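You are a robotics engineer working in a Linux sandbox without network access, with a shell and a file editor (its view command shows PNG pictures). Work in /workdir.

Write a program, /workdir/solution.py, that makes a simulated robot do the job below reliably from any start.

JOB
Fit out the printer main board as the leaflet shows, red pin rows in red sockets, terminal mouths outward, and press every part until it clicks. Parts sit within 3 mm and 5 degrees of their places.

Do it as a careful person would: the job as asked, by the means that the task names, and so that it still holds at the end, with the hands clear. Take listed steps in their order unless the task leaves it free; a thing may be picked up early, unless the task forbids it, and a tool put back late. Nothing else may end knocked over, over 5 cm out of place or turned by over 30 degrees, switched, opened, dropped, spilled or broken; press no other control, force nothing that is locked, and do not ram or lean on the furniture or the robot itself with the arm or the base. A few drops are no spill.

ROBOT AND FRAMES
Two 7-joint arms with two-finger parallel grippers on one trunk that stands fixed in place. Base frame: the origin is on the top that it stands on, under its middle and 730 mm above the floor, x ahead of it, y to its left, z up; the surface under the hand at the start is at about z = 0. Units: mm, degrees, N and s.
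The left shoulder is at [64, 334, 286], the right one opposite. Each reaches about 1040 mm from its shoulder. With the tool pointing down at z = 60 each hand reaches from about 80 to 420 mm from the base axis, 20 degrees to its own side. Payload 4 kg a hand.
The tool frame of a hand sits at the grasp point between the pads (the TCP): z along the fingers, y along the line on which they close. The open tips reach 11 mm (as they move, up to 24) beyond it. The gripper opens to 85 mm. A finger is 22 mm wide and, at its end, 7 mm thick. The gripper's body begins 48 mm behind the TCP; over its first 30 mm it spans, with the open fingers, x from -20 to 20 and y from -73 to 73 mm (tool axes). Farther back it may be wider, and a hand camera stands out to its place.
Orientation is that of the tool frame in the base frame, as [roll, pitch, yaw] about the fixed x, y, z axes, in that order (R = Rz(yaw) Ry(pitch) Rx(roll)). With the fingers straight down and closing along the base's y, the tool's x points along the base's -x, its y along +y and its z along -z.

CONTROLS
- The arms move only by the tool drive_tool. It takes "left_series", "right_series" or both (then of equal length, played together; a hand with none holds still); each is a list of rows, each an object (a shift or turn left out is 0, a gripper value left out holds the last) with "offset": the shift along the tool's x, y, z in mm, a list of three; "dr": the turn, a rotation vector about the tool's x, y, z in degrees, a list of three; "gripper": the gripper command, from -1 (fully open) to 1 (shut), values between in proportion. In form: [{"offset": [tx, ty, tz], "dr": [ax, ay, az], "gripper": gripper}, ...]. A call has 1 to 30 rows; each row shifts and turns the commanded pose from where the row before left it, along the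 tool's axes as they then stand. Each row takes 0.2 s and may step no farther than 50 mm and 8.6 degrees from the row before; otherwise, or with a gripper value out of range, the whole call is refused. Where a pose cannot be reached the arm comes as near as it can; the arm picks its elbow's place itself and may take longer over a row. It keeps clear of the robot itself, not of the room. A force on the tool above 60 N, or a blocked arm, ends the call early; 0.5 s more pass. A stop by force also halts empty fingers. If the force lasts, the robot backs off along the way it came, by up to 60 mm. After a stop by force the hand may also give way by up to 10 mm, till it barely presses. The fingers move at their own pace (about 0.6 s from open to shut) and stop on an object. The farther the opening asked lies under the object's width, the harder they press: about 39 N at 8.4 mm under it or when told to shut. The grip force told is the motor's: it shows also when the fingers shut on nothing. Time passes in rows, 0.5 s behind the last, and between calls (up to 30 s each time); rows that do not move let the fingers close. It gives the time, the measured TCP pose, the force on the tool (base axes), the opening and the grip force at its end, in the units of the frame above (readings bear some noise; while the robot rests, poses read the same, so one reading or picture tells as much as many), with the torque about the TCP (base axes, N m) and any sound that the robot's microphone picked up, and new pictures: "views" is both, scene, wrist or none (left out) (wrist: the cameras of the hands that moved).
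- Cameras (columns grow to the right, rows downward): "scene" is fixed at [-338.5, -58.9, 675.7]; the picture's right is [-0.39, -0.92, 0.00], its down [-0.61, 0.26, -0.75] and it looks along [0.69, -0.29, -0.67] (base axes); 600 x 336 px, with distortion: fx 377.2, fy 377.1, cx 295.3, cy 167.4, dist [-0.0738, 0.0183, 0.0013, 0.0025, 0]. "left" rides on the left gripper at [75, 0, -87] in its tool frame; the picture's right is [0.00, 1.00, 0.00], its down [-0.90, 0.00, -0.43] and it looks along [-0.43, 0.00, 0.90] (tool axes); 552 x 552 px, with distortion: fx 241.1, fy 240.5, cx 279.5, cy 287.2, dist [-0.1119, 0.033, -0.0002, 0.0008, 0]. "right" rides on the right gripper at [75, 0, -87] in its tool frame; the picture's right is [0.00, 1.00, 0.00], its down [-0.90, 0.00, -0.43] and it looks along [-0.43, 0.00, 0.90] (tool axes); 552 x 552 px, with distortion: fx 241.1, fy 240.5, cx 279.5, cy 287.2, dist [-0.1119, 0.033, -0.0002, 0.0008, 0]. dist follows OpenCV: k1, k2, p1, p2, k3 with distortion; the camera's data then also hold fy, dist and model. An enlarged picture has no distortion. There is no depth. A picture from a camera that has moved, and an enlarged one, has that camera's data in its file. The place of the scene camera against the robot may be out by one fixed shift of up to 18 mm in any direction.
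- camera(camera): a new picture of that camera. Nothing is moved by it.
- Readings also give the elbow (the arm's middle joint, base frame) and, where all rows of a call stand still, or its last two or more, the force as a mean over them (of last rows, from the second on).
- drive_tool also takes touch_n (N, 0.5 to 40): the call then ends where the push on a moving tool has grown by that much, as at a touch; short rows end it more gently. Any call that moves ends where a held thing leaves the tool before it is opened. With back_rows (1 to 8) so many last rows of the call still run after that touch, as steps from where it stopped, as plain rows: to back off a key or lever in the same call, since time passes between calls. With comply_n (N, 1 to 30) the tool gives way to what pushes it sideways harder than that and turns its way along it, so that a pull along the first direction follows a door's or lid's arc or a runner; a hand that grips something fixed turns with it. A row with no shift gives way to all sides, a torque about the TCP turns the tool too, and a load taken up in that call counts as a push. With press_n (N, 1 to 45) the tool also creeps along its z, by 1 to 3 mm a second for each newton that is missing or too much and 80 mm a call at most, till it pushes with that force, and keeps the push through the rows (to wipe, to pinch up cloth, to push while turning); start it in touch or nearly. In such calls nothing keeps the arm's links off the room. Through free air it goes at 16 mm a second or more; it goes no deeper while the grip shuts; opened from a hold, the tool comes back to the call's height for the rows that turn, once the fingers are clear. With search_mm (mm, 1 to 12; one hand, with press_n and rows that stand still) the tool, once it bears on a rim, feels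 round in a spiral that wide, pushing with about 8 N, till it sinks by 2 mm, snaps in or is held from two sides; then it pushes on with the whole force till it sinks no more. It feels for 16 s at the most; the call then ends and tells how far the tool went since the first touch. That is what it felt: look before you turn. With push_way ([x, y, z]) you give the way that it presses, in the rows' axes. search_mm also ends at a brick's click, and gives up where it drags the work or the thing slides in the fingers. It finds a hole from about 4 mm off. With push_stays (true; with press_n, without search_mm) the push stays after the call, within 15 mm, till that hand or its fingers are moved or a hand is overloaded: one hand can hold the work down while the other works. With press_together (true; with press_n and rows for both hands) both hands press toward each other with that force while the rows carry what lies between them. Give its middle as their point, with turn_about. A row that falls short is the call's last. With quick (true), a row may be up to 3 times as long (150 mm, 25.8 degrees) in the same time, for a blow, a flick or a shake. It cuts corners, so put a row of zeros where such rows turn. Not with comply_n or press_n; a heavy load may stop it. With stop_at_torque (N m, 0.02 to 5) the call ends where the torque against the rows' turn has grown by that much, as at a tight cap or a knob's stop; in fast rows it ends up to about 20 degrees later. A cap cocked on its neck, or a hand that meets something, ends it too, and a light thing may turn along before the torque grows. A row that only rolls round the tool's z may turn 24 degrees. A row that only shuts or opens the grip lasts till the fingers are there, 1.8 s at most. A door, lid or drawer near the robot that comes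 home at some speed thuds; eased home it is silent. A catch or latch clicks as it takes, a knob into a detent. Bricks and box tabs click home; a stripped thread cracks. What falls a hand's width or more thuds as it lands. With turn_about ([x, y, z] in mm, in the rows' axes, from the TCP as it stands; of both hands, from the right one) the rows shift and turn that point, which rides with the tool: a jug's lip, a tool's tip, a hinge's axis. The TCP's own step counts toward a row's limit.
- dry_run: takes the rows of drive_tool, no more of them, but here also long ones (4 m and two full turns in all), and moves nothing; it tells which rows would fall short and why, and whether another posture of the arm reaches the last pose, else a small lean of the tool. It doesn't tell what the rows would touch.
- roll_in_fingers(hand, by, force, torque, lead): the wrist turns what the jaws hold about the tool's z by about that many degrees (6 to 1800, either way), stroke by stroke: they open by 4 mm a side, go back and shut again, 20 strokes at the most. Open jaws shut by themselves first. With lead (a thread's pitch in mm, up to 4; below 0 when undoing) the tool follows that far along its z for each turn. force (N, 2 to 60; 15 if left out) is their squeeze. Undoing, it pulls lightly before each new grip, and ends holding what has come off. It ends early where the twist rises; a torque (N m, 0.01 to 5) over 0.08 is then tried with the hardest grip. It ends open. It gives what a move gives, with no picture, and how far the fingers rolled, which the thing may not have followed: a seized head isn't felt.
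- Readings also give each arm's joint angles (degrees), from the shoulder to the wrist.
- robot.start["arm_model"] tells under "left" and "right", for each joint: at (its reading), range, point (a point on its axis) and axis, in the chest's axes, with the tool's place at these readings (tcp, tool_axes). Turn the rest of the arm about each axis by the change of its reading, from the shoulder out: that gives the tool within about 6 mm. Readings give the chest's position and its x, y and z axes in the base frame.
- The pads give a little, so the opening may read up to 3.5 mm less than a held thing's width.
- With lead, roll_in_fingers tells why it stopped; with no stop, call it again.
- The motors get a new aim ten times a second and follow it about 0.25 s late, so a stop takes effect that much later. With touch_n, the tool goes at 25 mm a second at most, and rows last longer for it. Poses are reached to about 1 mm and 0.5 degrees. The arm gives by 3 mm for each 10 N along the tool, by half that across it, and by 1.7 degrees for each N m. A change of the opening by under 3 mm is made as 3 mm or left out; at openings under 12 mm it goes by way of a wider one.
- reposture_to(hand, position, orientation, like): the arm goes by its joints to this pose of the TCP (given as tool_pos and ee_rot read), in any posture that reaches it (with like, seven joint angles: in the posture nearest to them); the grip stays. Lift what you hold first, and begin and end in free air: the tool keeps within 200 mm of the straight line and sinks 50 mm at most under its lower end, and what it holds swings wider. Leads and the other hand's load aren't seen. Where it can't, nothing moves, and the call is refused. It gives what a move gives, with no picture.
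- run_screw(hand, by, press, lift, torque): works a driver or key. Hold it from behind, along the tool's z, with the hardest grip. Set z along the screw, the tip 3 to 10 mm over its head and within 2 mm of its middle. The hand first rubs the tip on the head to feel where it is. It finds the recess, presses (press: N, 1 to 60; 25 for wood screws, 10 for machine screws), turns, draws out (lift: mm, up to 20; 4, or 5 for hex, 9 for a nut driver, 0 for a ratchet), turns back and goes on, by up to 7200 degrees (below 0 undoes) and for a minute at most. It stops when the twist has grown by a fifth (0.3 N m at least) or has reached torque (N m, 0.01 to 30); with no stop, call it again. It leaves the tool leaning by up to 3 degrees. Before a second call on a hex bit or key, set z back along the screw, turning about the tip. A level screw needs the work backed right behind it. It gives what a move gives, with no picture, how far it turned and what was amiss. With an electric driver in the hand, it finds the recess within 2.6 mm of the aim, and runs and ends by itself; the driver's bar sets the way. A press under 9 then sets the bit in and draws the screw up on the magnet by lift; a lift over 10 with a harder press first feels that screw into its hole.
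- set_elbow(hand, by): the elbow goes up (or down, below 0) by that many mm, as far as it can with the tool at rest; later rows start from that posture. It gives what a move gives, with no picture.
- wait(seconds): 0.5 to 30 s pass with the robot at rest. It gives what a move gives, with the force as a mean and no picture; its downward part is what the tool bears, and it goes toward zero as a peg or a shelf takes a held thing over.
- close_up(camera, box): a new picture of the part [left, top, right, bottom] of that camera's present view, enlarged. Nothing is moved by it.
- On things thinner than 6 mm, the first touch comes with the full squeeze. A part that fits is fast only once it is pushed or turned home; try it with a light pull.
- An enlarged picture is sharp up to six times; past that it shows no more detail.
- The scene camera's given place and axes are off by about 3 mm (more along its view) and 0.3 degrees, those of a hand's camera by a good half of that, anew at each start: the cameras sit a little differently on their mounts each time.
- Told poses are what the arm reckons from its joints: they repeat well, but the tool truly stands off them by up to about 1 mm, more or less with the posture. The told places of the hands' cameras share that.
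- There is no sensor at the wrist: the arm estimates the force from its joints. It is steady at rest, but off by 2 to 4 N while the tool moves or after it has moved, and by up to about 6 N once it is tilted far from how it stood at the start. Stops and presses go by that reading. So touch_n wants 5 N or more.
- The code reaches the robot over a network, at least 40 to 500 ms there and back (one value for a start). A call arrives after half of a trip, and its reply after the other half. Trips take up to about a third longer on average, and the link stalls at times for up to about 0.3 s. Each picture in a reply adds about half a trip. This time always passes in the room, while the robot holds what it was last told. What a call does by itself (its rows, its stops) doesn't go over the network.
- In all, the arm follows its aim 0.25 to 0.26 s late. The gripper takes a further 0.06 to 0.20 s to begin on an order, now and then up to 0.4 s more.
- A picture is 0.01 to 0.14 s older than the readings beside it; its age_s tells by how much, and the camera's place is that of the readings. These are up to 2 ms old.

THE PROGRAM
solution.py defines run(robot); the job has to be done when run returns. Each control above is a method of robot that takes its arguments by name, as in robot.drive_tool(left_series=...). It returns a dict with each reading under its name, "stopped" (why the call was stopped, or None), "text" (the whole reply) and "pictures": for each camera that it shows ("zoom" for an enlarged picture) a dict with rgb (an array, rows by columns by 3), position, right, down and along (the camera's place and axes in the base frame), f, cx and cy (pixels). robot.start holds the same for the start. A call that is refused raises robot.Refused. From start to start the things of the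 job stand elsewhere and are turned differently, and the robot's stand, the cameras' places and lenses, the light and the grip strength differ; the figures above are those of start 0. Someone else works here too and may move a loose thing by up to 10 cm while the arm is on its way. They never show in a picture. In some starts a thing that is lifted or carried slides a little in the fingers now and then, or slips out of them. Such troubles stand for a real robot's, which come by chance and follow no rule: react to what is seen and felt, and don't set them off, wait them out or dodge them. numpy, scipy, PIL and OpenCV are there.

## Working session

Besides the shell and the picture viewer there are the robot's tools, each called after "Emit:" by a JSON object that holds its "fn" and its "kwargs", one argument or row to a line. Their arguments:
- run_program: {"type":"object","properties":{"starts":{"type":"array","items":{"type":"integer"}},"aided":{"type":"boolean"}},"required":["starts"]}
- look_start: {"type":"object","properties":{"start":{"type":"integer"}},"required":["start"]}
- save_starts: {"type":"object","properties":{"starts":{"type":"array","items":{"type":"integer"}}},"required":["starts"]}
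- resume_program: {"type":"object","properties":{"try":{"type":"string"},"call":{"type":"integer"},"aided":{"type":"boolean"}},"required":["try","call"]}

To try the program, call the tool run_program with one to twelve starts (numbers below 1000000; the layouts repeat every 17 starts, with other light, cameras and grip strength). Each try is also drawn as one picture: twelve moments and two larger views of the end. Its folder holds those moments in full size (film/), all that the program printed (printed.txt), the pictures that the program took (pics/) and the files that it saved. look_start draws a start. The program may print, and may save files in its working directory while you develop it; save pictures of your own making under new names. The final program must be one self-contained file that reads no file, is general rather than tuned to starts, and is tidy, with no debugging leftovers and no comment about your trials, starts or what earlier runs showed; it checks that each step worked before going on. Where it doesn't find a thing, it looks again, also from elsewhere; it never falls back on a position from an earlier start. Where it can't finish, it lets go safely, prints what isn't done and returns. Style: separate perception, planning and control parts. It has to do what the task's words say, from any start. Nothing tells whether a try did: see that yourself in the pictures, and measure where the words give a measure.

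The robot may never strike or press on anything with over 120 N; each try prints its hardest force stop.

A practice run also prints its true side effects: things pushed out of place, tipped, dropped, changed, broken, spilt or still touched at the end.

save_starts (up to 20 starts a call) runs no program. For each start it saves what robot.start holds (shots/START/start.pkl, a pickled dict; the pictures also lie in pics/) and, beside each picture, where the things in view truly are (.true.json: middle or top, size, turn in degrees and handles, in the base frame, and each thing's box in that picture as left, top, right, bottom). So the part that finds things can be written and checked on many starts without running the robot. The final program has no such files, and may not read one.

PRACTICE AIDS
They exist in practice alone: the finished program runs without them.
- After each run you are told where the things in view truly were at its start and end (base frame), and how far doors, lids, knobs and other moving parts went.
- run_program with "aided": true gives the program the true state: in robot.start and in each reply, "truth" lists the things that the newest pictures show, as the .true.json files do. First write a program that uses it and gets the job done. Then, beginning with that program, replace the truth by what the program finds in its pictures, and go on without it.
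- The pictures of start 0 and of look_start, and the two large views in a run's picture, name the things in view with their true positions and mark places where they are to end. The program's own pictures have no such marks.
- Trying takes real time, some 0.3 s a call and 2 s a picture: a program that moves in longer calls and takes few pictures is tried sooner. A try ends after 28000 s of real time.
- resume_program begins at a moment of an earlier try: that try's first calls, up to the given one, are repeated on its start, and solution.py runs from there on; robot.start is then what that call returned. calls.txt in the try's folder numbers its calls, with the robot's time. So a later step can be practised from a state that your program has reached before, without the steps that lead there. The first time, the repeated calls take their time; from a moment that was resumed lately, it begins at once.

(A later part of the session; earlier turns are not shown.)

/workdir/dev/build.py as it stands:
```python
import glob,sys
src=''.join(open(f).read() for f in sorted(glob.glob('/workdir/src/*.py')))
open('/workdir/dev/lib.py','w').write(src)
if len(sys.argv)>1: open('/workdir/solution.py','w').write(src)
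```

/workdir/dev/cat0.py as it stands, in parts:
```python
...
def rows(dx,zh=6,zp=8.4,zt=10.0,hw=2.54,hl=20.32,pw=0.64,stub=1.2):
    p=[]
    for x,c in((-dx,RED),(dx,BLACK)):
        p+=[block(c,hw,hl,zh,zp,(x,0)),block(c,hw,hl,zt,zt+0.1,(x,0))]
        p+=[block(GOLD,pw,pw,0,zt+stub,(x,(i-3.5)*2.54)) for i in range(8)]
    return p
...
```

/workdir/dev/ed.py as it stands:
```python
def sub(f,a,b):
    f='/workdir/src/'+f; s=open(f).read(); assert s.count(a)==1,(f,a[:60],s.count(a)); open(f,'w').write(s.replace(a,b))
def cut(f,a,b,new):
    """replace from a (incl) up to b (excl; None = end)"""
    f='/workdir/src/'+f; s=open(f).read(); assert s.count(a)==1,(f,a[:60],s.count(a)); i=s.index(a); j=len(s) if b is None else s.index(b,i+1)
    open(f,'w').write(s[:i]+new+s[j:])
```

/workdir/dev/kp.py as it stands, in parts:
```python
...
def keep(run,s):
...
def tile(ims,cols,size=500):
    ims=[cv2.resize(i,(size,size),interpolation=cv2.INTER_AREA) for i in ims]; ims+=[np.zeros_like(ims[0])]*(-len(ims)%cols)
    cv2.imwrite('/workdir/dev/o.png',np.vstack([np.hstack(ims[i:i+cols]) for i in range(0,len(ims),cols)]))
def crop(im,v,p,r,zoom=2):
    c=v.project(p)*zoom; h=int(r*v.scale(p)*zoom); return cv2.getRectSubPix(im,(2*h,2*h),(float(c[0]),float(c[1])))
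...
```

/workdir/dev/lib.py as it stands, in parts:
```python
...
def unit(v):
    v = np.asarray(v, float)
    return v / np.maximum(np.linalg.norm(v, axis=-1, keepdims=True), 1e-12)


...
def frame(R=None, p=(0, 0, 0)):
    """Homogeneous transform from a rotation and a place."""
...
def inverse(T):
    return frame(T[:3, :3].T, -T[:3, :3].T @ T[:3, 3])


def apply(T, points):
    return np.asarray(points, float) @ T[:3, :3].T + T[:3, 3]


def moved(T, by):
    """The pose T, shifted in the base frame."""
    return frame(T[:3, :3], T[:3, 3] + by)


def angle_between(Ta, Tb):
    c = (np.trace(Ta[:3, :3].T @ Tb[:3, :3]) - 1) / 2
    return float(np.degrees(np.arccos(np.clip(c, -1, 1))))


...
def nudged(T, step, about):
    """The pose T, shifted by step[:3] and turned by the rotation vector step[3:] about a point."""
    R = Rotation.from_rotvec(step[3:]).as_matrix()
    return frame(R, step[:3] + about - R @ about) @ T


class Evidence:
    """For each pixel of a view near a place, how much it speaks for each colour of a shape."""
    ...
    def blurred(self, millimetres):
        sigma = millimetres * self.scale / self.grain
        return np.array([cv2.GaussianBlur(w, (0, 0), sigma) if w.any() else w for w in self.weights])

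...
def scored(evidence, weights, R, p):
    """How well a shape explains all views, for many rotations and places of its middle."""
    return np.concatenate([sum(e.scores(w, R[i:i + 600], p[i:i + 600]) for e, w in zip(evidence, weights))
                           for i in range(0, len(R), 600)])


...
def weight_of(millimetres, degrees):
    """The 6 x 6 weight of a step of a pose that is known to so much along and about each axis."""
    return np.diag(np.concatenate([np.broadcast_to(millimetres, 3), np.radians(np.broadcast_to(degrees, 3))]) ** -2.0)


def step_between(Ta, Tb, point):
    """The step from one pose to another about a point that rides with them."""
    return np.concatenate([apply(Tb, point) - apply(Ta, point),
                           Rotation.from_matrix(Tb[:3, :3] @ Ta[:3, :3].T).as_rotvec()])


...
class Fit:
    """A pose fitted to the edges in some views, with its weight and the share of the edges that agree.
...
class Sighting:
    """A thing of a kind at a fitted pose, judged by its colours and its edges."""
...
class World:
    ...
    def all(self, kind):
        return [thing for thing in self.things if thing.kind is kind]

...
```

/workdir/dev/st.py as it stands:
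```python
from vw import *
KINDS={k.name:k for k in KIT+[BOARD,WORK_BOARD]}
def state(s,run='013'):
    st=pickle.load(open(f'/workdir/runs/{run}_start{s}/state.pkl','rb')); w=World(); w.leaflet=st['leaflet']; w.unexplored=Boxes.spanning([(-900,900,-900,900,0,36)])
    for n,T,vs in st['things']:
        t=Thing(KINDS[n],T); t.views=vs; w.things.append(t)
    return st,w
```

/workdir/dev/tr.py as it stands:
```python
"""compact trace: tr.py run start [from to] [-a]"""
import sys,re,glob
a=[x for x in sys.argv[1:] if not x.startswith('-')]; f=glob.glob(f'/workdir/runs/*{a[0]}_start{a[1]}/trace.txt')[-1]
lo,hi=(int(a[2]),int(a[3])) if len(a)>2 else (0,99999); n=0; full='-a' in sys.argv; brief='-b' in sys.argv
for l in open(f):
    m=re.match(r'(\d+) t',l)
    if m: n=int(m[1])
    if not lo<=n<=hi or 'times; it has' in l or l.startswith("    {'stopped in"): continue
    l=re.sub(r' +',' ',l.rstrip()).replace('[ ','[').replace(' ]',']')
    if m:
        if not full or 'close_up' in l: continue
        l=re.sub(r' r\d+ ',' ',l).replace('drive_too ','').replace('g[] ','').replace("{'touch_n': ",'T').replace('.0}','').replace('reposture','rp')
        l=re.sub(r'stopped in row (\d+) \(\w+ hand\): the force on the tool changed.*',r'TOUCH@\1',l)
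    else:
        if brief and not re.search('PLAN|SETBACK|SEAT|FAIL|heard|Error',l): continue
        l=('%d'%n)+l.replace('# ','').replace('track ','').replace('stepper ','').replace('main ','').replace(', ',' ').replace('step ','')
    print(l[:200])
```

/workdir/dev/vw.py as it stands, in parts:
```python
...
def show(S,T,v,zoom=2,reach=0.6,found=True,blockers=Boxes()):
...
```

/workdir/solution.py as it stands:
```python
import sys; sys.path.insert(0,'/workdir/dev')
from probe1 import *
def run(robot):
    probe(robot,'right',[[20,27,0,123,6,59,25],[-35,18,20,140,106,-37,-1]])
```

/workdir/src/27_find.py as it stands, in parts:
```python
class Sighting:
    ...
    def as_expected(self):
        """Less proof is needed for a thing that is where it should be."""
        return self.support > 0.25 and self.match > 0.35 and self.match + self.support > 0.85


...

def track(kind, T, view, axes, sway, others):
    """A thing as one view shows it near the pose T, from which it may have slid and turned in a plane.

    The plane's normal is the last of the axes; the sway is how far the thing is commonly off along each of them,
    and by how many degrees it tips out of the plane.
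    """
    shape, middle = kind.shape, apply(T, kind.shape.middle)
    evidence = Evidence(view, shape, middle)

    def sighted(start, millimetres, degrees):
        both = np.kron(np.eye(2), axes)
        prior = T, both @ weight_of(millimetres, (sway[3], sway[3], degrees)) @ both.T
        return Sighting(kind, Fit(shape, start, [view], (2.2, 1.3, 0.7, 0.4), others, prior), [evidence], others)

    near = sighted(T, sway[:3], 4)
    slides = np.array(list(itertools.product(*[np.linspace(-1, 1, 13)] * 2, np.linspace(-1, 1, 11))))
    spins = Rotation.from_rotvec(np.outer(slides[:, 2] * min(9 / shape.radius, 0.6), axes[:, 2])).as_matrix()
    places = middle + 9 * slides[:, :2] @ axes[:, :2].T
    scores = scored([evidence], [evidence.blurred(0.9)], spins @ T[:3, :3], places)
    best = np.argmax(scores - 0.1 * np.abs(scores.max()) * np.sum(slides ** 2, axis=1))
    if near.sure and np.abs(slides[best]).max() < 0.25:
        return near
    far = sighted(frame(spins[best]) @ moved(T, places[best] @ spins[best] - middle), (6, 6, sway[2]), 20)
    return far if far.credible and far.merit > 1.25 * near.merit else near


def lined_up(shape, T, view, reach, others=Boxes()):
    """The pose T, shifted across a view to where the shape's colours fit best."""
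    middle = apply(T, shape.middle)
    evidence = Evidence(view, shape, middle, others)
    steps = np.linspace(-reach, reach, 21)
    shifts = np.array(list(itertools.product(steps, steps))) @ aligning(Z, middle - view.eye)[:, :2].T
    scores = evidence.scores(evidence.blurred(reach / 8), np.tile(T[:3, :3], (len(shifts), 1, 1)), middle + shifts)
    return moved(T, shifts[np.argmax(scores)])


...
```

```bash
cd /workdir/dev; export OMP_NUM_THREADS=1; (python3 t_plan.py q 0 1 2 3 4 5 6 7 8 > pl_a.txt 2>&1 &) ; sleep 3; cat > t19.py <<'E'
"""in-hand tracking: stiff prior, real and simulated slides"""
from kp import *
import re
def cases():
    for s in (0,6,9,13):
        for x in keep('018',s):
            if x[1]=='track' and tuple(x[6])==(0.8,1.5,0.5,1): yield s,x
def fit(kind,T,view,axes,mm,deg,others,start=None):
    both=np.kron(np.eye(2),axes); ev=Evidence(view,kind.shape,apply(T,kind.shape.middle))
    return Sighting(kind,Fit(kind.shape,T if start is None else start,[view],(2.2,1.3,0.7,0.4),others,(T,both@weight_of(mm,deg)@both.T)),[ev],others)
def rel(T,P,axes,kind):
    st=step_between(T,P,kind.shape.middle); return '%s %s'%(np.round(st[:3]@axes,1),np.round(np.degrees(st[3:]@axes)))
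if __name__=='__main__':
  for s,x in cases():
    n,_,name,T,view,axes,sway,others,pose,m,sup=x; kind=KINDS[name]
    if view.tool[2,3]<0 or T[2,3]<26 and name!='x' and 0: continue
    a=fit(kind,T,view,axes,(0.6,1.2,0.5),(1,1,0.7),others)
    print(s,n,name[:9],'z%.0f'%T[2,3],'old',rel(T,pose,axes,kind),'%.2f %.2f'%(m,sup),'| stiff',rel(T,a.pose,axes,kind),'%.2f %.2f'%(a.match,a.support))
E
python3 t19.py
```

```text
0 38 green ter z52 old [5.1 0.8 0.1] [-0. -0. 16.] 0.92 0.90 | stiff [0.4 0.3 0.1] [-0. -0. -2.] 0.81 0.66
0 59 green ter z53 old [ 0.2 -0.1  0.5] [-1.  0.  1.] 0.90 0.43 | stiff [ 0.1 -0.1  0.5] [-1.  0.  1.] 0.90 0.40
0 63 green ter z25 old [-0.7  1.2 -0.1] [1. 2. 4.] 0.91 0.47 | stiff [-0.4  0.9 -0.1] [1. 2. 1.] 0.89 0.47
0 65 green ter z53 old [ 0.2 -0.1  0.5] [-1.  0.  1.] 0.92 0.44 | stiff [ 0.1 -0.   0.5] [-1.  0.  1.] 0.91 0.41
0 69 green ter z25 old [-0.7  1.2 -0.1] [1. 2. 4.] 0.91 0.50 | stiff [-0.4  0.9 -0.1] [1. 2. 1.] 0.89 0.49
0 71 green ter z52 old [ 0.1 -0.1  0.5] [-1.  0.  1.] 0.92 0.45 | stiff [ 0.1 -0.   0.5] [-1.  0.  0.] 0.92 0.41
0 75 green ter z25 old [-0.7  1.2 -0.1] [1. 2. 4.] 0.92 0.47 | stiff [-0.4  0.9 -0.1] [1. 2. 1.] 0.90 0.47
0 77 green ter z53 old [ 0.1 -0.1  0.5] [-1. -0.  1.] 0.93 0.45 | stiff [ 0.1 -0.1  0.4] [-1.  1.  0.] 0.92 0.42
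0 81 green ter z30 old [ 0.1 -0.   0.4] [-0.  2.  1.] 0.92 0.44 | stiff [ 0.  -0.   0.4] [-0.  2.  1.] 0.92 0.43
0 202 orange te z58 old [ 0.2 -0.3  0.2] [ 0. -0.  4.] 0.98 0.81 | stiff [ 0.1 -0.2  0.2] [0. 0. 2.] 0.98 0.81
0 280 orange te z53 old [0.3 0.3 0.2] [-0. -0. -1.] 0.95 0.72 | stiff [0.2 0.4 0.2] [-0. -0. -0.] 0.95 0.69
0 328 orange te z52 old [-0.  -0.2  0.3] [-0. -0. -1.] 0.93 0.65 | stiff [-0.  -0.3  0.3] [-0. -0. -0.] 0.92 0.59
0 332 orange te z24 old [0.  0.1 0.4] [-1. -0.  3.] 0.92 0.68 | stiff [ 0.  -0.2  0.3] [-0. -0. -0.] 0.92 0.58
0 349 fan bridg z84 old [-0.4 -0.5  0.2] [-0. -0.  0.] 0.90 0.83 | stiff [-0.4 -0.5  0.2] [-0. -0.  0.] 0.90 0.81
0 353 fan bridg z57 old [-0.4 -0.5  0.2] [-0. -0.  0.] 0.90 0.82 | stiff [-0.3 -0.5  0.2] [-0. -0.  0.] 0.90 0.78
0 374 fan z80 old [ 0.9 -1.2  0.2] [-0.  1. -5.] 0.87 0.95 | stiff [ 0.7 -1.   0.2] [-0.  1. -4.] 0.87 0.95
0 378 fan z63 old [ 2.7 -2.7  0.2] [-0.  0. -2.] 0.93 0.92 | stiff [ 0.3 -0.6  0.4] [0. 1. 1.] 0.90 0.78
6 15 red fuse z53 old [-0.1 -0.1 -0.2] [0. 0. 2.] 0.83 0.58 | stiff [-0.  -0.2 -0.2] [0. 0. 0.] 0.83 0.61
6 36 red fuse z53 old [0.2 0.  0.1] [ 0. -0.  1.] 0.96 0.88 | stiff [0.2 0.1 0.1] [ 0. -0.  0.] 0.94 0.87
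6 40 red fuse z28 old [ 0.4 -0.3  0. ] [ 0. -0. -3.] 0.68 0.58 | stiff [ 0.2 -0.2  0. ] [ 0. -0. -1.] 0.68 0.55
6 42 red fuse z55 old [ 0.2 -0.1  0. ] [ 0. -0. -2.] 0.93 0.83 | stiff [ 0.1 -0.1  0. ] [ 0. -0. -1.] 0.92 0.80
6 76 red fuse z53 old [ 0.5 -0.4 -0. ] [-0.  0.  6.] 0.90 0.81 | stiff [ 0.4 -0.3  0. ] [0. 0. 1.] 0.88 0.77
6 80 red fuse z28 old [ 0.4 -0.3 -0. ] [ 0. -0.  6.] 0.37 0.53 | stiff [ 0.3  0.  -0. ] [ 0. -0.  1.] 0.36 0.38
6 101 yellow fu z53 old [ 0.1 -0.2 -0.1] [-0. -1. -0.] 0.88 0.65 | stiff [ 0.1 -0.1 -0.1] [ 0. -0.  0.] 0.87 0.63
6 118 yellow fu z53 old [ 0.3 -0.3  0.1] [ 0. -1.  3.] 0.94 0.82 | stiff [ 0.1 -0.2  0.1] [ 1. -1.  1.] 0.95 0.83
6 121 yellow fu z32 old [0. 0. 0.] [0. 0. 0.] 0.00 0.00 | stiff [0. 0. 0.] [ 0.  0. -0.] 0.00 0.00
6 161 yellow fu z58 old [-0.1 -0.1 -0.1] [-0.  0. -2.] 0.95 0.75 | stiff [-0.  -0.2 -0.1] [-0.  0. -1.] 0.95 0.75
9 11 stepper d z63 old [0.  0.1 0.1] [-1. -0.  1.] 0.81 0.65 | stiff [-0.   0.1  0.1] [-1. -0.  0.] 0.81 0.63
9 29 stepper d z63 old [-0.2 -0.5  0.1] [ 0.  0. -0.] 0.79 0.59 | stiff [-0.1 -0.5  0.1] [ 0.  0. -0.] 0.79 0.58
9 47 stepper d z54 old [ 0.1  0.1 -0. ] [-0.  0.  6.] 0.87 0.65 | stiff [-0.2 -0.1 -0. ] [-0.  0.  1.] 0.89 0.65
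9 51 stepper d z26 old [-0.7  0.1  0.1] [-0.  0. -1.] 0.83 0.53 | stiff [-0.4 -0.   0.1] [-0.  0. -1.] 0.83 0.43
9 53 stepper d z55 old [-0.1  0.2 -0. ] [-0.  0.  4.] 0.89 0.69 | stiff [-0.2  0.   0. ] [-0.  0.  1.] 0.89 0.65
9 57 stepper d z26 old [ 13.  -14.8  -0. ] [ -0.   0. -23.] 0.97 0.83 | stiff [-0.4 -0.1 -0. ] [-0.  0. -1.] 0.81 0.61
9 59 stepper d z44 old [ 0.5  0.  -0.3] [-0. -0.  2.] 0.72 0.08 | stiff [ 0.3 -0.1 -0.4] [-0. -0.  1.] 0.73 0.09
9 102 stepper d z61 old [-0.2 -0.2  0.1] [-0. -0. -0.] 0.80 0.66 | stiff [-0.1 -0.2  0.1] [-0. -0. -0.] 0.79 0.63
9 148 stepper d z66 old [ 0.3 -0.   0.5] [ 1. -0.  2.] 0.87 0.65 | stiff [ 0.1 -0.   0.5] [ 1. -0.  1.] 0.87 0.61
9 152 stepper d z27 old [0.1 0.3 0.4] [1. 0. 6.] 0.89 0.74 | stiff [-0.   0.1  0.4] [0. 0. 1.] 0.92 0.69
9 154 stepper d z66 old [ 0.3 -0.   0.4] [ 1. -0.  2.] 0.86 0.64 | stiff [ 0.1 -0.   0.4] [ 0. -1.  1.] 0.85 0.61
9 158 stepper d z27 old [0.1 0.3 0.4] [1. 0. 6.] 0.90 0.71 | stiff [-0.   0.1  0.4] [1. 0. 1.] 0.91 0.66
9 160 stepper d z66 old [ 0.3 -0.   0.4] [ 0. -1.  2.] 0.86 0.65 | stiff [ 0.1 -0.   0.3] [ 0. -1.  1.] 0.85 0.62
9 164 stepper d z31 old [0.1 0.5 0.3] [ 0. -1.  7.] 0.89 0.70 | stiff [-0.   0.1  0.3] [ 0. -1.  1.] 0.89 0.64
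9 166 stepper d z66 old [ 0.3 -0.   0.3] [ 1. -0.  2.] 0.87 0.65 | stiff [ 0.1 -0.   0.3] [ 1. -0.  1.] 0.86 0.62
9 170 stepper d z27 old [0.1 0.4 0.2] [ 0. -1.  6.] 0.92 0.76 | stiff [-0.   0.2  0.2] [ 0. -1.  1.] 0.92 0.72
9 199 stepper d z66 old [ 0.7 -0.2 -0. ] [0. 0. 2.] 0.85 0.61 | stiff [ 0.3 -0.  -0. ] [0. 0. 0.] 0.84 0.61
9 203 stepper d z28 old [ 0.4 -0.  -0.1] [-0.  0.  2.] 0.89 0.85 | stiff [ 0.2  0.  -0.1] [-0.  0.  1.] 0.88 0.82
9 225 stepper d z53 old [-0.2 -0.2  0. ] [-1. -0.  0.] 0.79 0.59 | stiff [-0.2 -0.3  0. ] [-1. -0.  0.] 0.79 0.58
9 244 stepper d z55 old [ 0.  -0.3  0.1] [-0.  0.  3.] 0.88 0.66 | stiff [-0.1 -0.4  0.1] [-0.  0.  0.] 0.90 0.62
9 248 stepper d z26 old [ 0.2 -0.3  0. ] [-0.  0.  6.] 0.90 0.76 | stiff [-0.1 -0.5  0. ] [-0.  0.  1.] 0.91 0.69
9 264 stepper d z62 old [-0.1 -0.1  0.1] [0. 0. 1.] 0.85 0.80 | stiff [-0.1 -0.1  0.1] [0. 0. 0.] 0.86 0.78
9 280 stepper d z53 old [-0.1 -0.2  0.1] [ 0. -1. -1.] 0.91 0.83 | stiff [-0.1 -0.3  0.1] [ 0. -1. -0.] 0.91 0.82
9 299 stepper d z55 old [0.2 0.1 0.1] [ 0. -0.  7.] 0.80 0.72 | stiff [-0.1 -0.   0.1] [-0. -0.  1.] 0.83 0.71
9 303 stepper d z31 old [0.  0.1 0.1] [ 0. -0.  6.] 0.66 0.64 | stiff [-0.2 -0.1  0.1] [-0.  0.  1.] 0.67 0.57
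9 360 stepper d z61 old [-0.1  0.2  0.1] [-0. -0.  0.] 0.83 0.82 | stiff [-0.   0.2  0.1] [-0. -0.  0.] 0.82 0.80
9 397 stepper d z54 old [-0.4 -0.5  0.1] [-0.  0.  1.] 0.69 0.60 | stiff [-0.2 -0.6  0.1] [-0.  0.  1.] 0.69 0.55
9 418 stepper d z55 old [-0.5  0.3  0.1] [ 1. -0.  3.] 0.89 0.59 | stiff [-0.8  0.1  0. ] [ 0. -0.  1.] 0.87 0.59
9 422 stepper d z26 old [-0.4  0.3  0. ] [ 0. -0.  5.] 0.90 0.70 | stiff [-0.4  0.   0. ] [ 0. -0.  1.] 0.90 0.69
13 14 radio mod z52 old [-0.1 -0.3  0.2] [-0. -0.  0.] 0.63 0.27 | stiff [-0.1 -0.3  0.2] [-0. -0.  0.] 0.62 0.25
13 34 radio mod z56 old [0.1 0.1 0.1] [-0. -1.  2.] 0.78 0.62 | stiff [-0. -0.  0.] [ 0. -0.  0.] 0.77 0.60
13 38 radio mod z22 old [0.1 0.1 0. ] [ 0. -0.  3.] 0.79 0.64 | stiff [ 0.2 -0.1 -0. ] [ 0. -0.  1.] 0.79 0.63
13 60 fan bridg z60 old [0.1 0.1 0.2] [-0.  0.  0.] 0.97 0.73 | stiff [0.1 0.1 0.2] [-0.  0.  0.] 0.97 0.71
13 81 fan bridg z82 old [ 0.1 -0.  -0. ] [-0. -0.  0.] 0.88 0.75 | stiff [ 0.1  0.  -0. ] [-0.  0.  0.] 0.88 0.74
13 85 fan bridg z54 old [ 0.  -0.  -0.1] [-0. -0.  0.] 0.88 0.73 | stiff [ 0. -0. -0.] [-0.  0.  0.] 0.88 0.70
13 101 fan z77 old [-0.1 -0.2  0.1] [0. 0. 0.] 0.64 0.67 | stiff [-0.1 -0.2  0.1] [0. 0. 0.] 0.64 0.64
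13 105 fan z60 old [ 0.  -0.3  0. ] [ 0.  0. -0.] 0.72 0.77 | stiff [ 0.  -0.3  0. ] [-0.  0. -0.] 0.72 0.68
```

```bash
cd /workdir/dev; export OMP_NUM_THREADS=1; cat > t20.py <<'E'
from t19 import *
ims=[]
for s,x in cases():
    if (s,x[0]) in ((0,38),(0,59),(0,374),(13,14)):
        n,_,name,T,view,axes,sway,others,pose,m,sup=x; kind=KINDS[name]
        a=fit(kind,T,view,axes,(0.6,1.2,0.5),(1,1,0.7),others)
        for P in ([a.pose,pose] if n in (38,374) else [a.pose]):
            im=crop(show(kind.shape,P,view,3),view,apply(T,kind.shape.middle),kind.shape.radius*1.2+8,3); ims.append(im)
tile(ims,3)
E
python3 t20.py; cd ..; python3 dev/tr.py 018 0 30 44 | cut -c1-150;  python3 dev/tr.py 018 0 366 384 | cut -c1-150; python3 dev/tr.py 018 13 8 20 | cut -c1-150
```

```text
31 green terminal m 0.90 s 0.85 [-0.36 -0.72 0.88] [-1.6 -0.0 -0.0] err [0.66 -0.61 -1.06] tilt 88/90
38 green terminal m 0.92 s 0.90 [-0.12 -7.07 -2.67] [-16.0 0.2 0.1] err [-4.09 2.22 -2.8] tilt 16/1
44 green terminal m 0.93 s 0.72 [-0.12 5.98 0.0] [-0.1 0.1 -0.1] err [-0.35 1.56 -0.5] tilt 0/0
44 PLAN green terminal green terminal t0 l w13 s0 -0>-0 board c2.3 [185. 25. 23.] 0s
367 fan m 0.95 s 0.86 [0.9 -0.13 0.07] [0.2 -0.7 0.6] err [-0.6 0.95 0.01] tilt 23/24
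374 fan m 0.87 s 0.95 [-0.18 1.33 -1.32] [4.8 -0.5 0.3] err [-0.34 0.87 -2.02] tilt 5/0
374 fan bridge m 0.99 s 0.86 [0.21 -0.78 0.01] [1.6 0.0 -0.3] err [-0.4 0.42 -1.85] tilt 1/0
378 fan m 0.93 s 0.92 [-0.18 1.68 -3.51] [2.2 -0.4 0.3] err [0.49 0.56 -3.52] tilt 1/4
378 fan bridge m 1.00 s 0.91 [0.04 -1.29 0.24] [-1.3 -0.0 0.0] err [-0.23 0.56 -1.65] tilt 0/0
378 rel [-0.26 1.05 -0.26] [-1.4 0.3 0.1] aside 1.11
380 {'heard': 'snap'}
384 fan bridge m 0.98 s 0.77 [0.19 0.12 0.17] [-0.3 -0.2 0.0] err [-0.01 0.53 -1.48] tilt 0/0
384 fan m 0.92 s 0.94 [0.47 -0.1 1.98] [4.1 -2.0 -0.5] err [0.16 0.81 -1.99] tilt 3/0
384 rel [0.12 0.64 -0.88] [3.0 -1.7 -0.3] aside 0.80
384 rel [0.12 0.64 -0.88] [3.0 -1.7 -0.3] aside 0.80
384 SEAT fan True
14 radio module m 0.63 s 0.27 [0.28 -0.33 0.13] [0.1 -0.3 0.0] err [0.78 1.11 0.22] tilt 0/1
20 radio module m 0.83 s 0.47 [0.06 -0.13 0.03] [-0.0 0.4 -0.2] err [1.45 0.79 -0.4] tilt 0/0
20 PLAN radio module radio module t0 r w34 s23 23>23 board c6.8 [221. 86. 19.] 1s
```

View /workdir/dev/o.png

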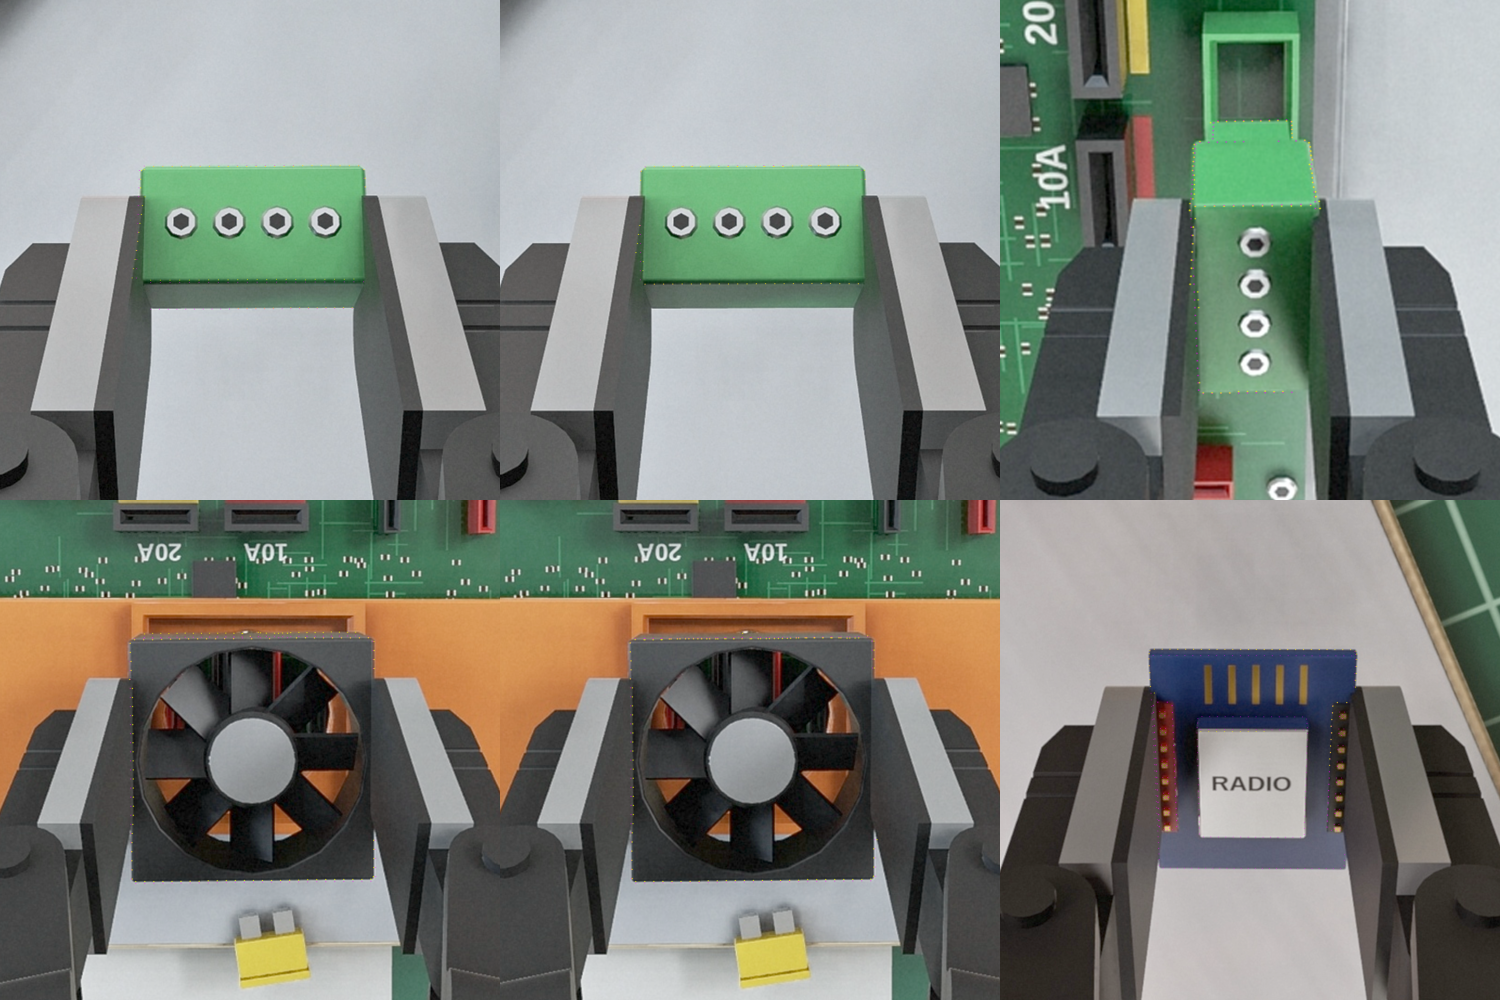

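```bash
cd /workdir/dev; export OMP_NUM_THREADS=1; cat > t21.py <<'E'
from t19 import *
import lib
skip={(0,63),(0,69),(0,75),(0,81),(0,332),(0,353),(0,378),(6,40),(6,80),(6,121),(9,51),(9,57),(9,59),(9,152),(9,158),(9,164),(9,170),(9,203),(9,248),(9,303),(9,422),(13,38),(13,85),(13,105),(0,65),(0,71),(0,77),(9,154),(9,160),(9,166),(9,53),(6,42)}
C=[(s,x) for s,x in cases() if (s,x[0]) not in skip]
if __name__=='__main__':
  for s,x in C:
    n,_,name,T,view,axes,sway,others,pose,m,sup=x; kind=KINDS[name]; ray=unit(apply(T,kind.shape.middle)-view.eye); out=[]
    for d in (0,3,-3):
        a=fit(kind,moved(T,d*ray),view,axes,(8,8,0.5),(1,1,0.7),others); out.append(step_between(T,a.pose,kind.shape.middle)[:3]@ray)
    print(s,n,name[:9],np.round(out,1),end=' | ')
E
python3 t21.py
```

```text
0 38 green ter [2.4 2.5 2.3] | 0 59 green ter [0.8 0.9 0.7] | 0 202 orange te [1.5 1.6 1.3] | 0 280 orange te [1.1 0.9 0.4] | 0 328 orange te [0.2 0.5 0.1] | 0 349 fan bridg [-0.1 -0.1 -1.3] | 0 374 fan [2.9 3.9 1. ] | 6 15 red fuse [0.2 0.4 0. ] | 6 36 red fuse [1.4 1.5 1.2] | 6 76 red fuse [4.7 4.8 4.5] | 6 101 yellow fu [0.9 1.1 0.7] | 6 118 yellow fu [1.9 2.1 1.7] | 6 161 yellow fu [-0.1  0.1 -0.3] | 9 11 stepper d [-0.3  0.2 -0.5] | 9 29 stepper d [-0.4 -0.2 -0.5] | 9 47 stepper d [-1.4 -1.3 -1.6] | 9 102 stepper d [-0.5 -0.3 -0.6] | 9 148 stepper d [1.  1.2 0.8] | 9 199 stepper d [3.1 3.3 2.9] | 9 225 stepper d [-0.8 -0.6 -0.9] | 9 244 stepper d [-0.2 -0.  -0.4] | 9 264 stepper d [-0.5 -0.4 -0.7] | 9 280 stepper d [-0.3 -0.1 -0.4] | 9 299 stepper d [-1.  -0.8 -1.1] | 9 360 stepper d [-0.7 -0.5 -0.8] | 9 397 stepper d [-1.  -0.9 -1.3] | 9 418 stepper d [-7.1 -7.  -7.3] | 13 14 radio mod [-0.2 -0.2 -0.3] | 13 34 radio mod [ 0.   0.1 -0.1] | 13 60 fan bridg [0.  0.1 0. ] | 13 81 fan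 bridg [0.1 0.1 0.1] | 13 101 fan [ 0.   0.1 -0. ] | 
```

```bash
cd /workdir/dev; export OMP_NUM_THREADS=1; cp -r ../src src_bak3; cat > e1.py <<'E'
from ed import *
cut('27_find.py','def track(kind','def lined_up','''def track(kind, T, view, axes, sway, others):
    """A thing as one view shows it near the pose T, from which it may have slid and turned in a plane.

    The plane's normal is the last of the axes. The sway is how far the thing is commonly off along each of them, by
    how many degrees it tips out of the plane, and by how many it turns in it. The more it is to have moved, the
    more proof that takes.
    """
    shape, middle = kind.shape, apply(T, kind.shape.middle)
    evidence = Evidence(view, shape, middle)

    def sighted(start, millimetres, degrees):
        both = np.kron(np.eye(2), axes)
        prior = T, both @ weight_of(millimetres, (sway[3], sway[3], degrees)) @ both.T
        return Sighting(kind, Fit(shape, start, [view], (2.2, 1.3, 0.7, 0.4), others, prior), [evidence], others)

    def searched(degrees, spins):
        slides = np.array(list(itertools.product(*[np.linspace(-1, 1, 13)] * 2, spins)))
        R = Rotation.from_rotvec(np.outer(slides[:, 2] * min(9 / shape.radius, 0.6), axes[:, 2])).as_matrix()
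        places = middle + 9 * slides[:, :2] @ axes[:, :2].T
        scores = scored([evidence], [evidence.blurred(0.9)], R @ T[:3, :3], places)
        i = np.argmax(scores - 0.1 * np.abs(scores.max()) * np.sum(slides ** 2, axis=1))
        return sighted(frame(R[i]) @ moved(T, places[i] @ R[i] - middle), (4, 4, sway[2]), degrees)

    near = sighted(T, sway[:3], sway[4])
    still = np.linalg.norm(apply(near.pose, shape.middle) - middle) < 1.2
    if still and near.sure:
        return near
    doubt = 1.5 if still else 1.0
    options = [(near, 1), (searched(sway[4], [0]), doubt), (searched(20, np.linspace(-1, 1, 11)), 1.4 * doubt)]
    return max((option for option in options if option[0] is near or option[0].credible),
               key=lambda option: option[0].merit / option[1])[0]


''')
sub('27_find.py',"return self.support > 0.25 and self.match > 0.35 and self.match + self.support > 0.85","return self.support > 0.2 and self.match > 0.35 and self.match + self.support > 0.8")
E
python3 e1.py; python3 build.py; cat > t22.py <<'E'
from t21 import *
rng=np.random.default_rng(1); rows=[]
for s,x in C:
    n,_,name,T,view,axes,sway,others,pose,m,sup=x; kind=KINDS[name]; out=''
    for mm,deg in ((0,0),(1.5,0),(3,0),(6,0),(3,8),(4,20)):
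        a=rng.uniform(0,6.28); d=mm*(np.cos(a)*axes[:,0]+np.sin(a)*axes[:,1])
        P=nudged(T,np.append(d,np.radians(deg)*rng.choice([-1,1])*axes[:,2]),apply(T,kind.shape.middle))
        r=track(kind,P,view,axes,(0.6,1.2,0.5,1,1),others); E=inverse(T)@r.pose
        rows.append((mm,deg,np.linalg.norm(E[:2,3]),abs(E[2,3]),angle_between(T,r.pose),r.as_expected))
        if mm==0 and (rows[-1][2]>0.8 or not r.as_expected): print(s,n,name,rows[-1])
R=np.array(rows)
for k in np.unique(R[:,:2],axis=0):
    r=R[(R[:,:2]==k).all(axis=1)]; print(k,'aside',np.percentile(r[:,2],[50,75,90,100]),'z',np.percentile(r[:,3],[50,90,100]),'deg',np.percentile(r[:,4],[50,75,90,100]),'ok',r[:,5].mean())
E
python3 t22.py; cat pl_a.txt | cut -c1-250
```

```text
0 374 fan (0, 0, np.float64(1.5489792356056324), np.float64(2.5731065331580396), 4.317768613908, True)
[0. 0.] aside [0.27 0.42 0.55 1.55] z [0.13 0.37 2.57] deg [0.53 1.43 2.21 4.32] ok 1.0
[1.5 0. ] aside [0.64 0.91 1.38 6.98] z [0.44 1.25 5.2 ] deg [ 0.54  1.61  2.36 15.96] ok 1.0
[3. 0.] aside [0.68 1.32 1.97 3.18] z [0.69 2.59 4.76] deg [ 0.57  1.65  2.47 20.86] ok 1.0
[3. 8.] aside [1.32 2.43 3.02 4.13] z [0.86 2.6  4.41] deg [4.91 6.34 7.55 9.22] ok 1.0
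[ 4. 20.] aside [1.16 2.25 4.15 7.15] z [1.25 4.28 7.02] deg [ 3.92 16.16 20.29 22.47] ok 0.96875
[6. 0.] aside [0.58 1.34 3.68 7.87] z [0.46 2.23 5.53] deg [0.59 1.45 2.33 4.81] ok 0.96875
0 yellow t87 l w19 s82 4>-2 [228  77] c29.8 p1/79 2s | t87 r w19 s23 64>-23 stand c19.9 p0/-1 5s | t0 l w5 s8 8>7 board c3.7 p3/120 1s
0 transfers 21 time 51 worst 14
1 transfers 26 time 27 worst 4
2 yellow orange terminal t90 l ROUGH tl0 w22 s90 -12>-12 [513 -28] c43.2 p1/80 1s | NONE [(array([ 458., -134.,    2.]), 87)]
2 transfers 23 time 25 worst 5
3 steppe t102 l ROUGH tl0 w26 s99 12>12 [152  78] c35.8 p2/90 1s | t107 l w15 s112 5>5 [153  -5] c22.5 p1/81 1s | t107 l w15 s60 -47>54 [143  22] c14.1 p2/90 1s | t0 l w13 s0 -0>0 board c2.6 p2/120 0s
```

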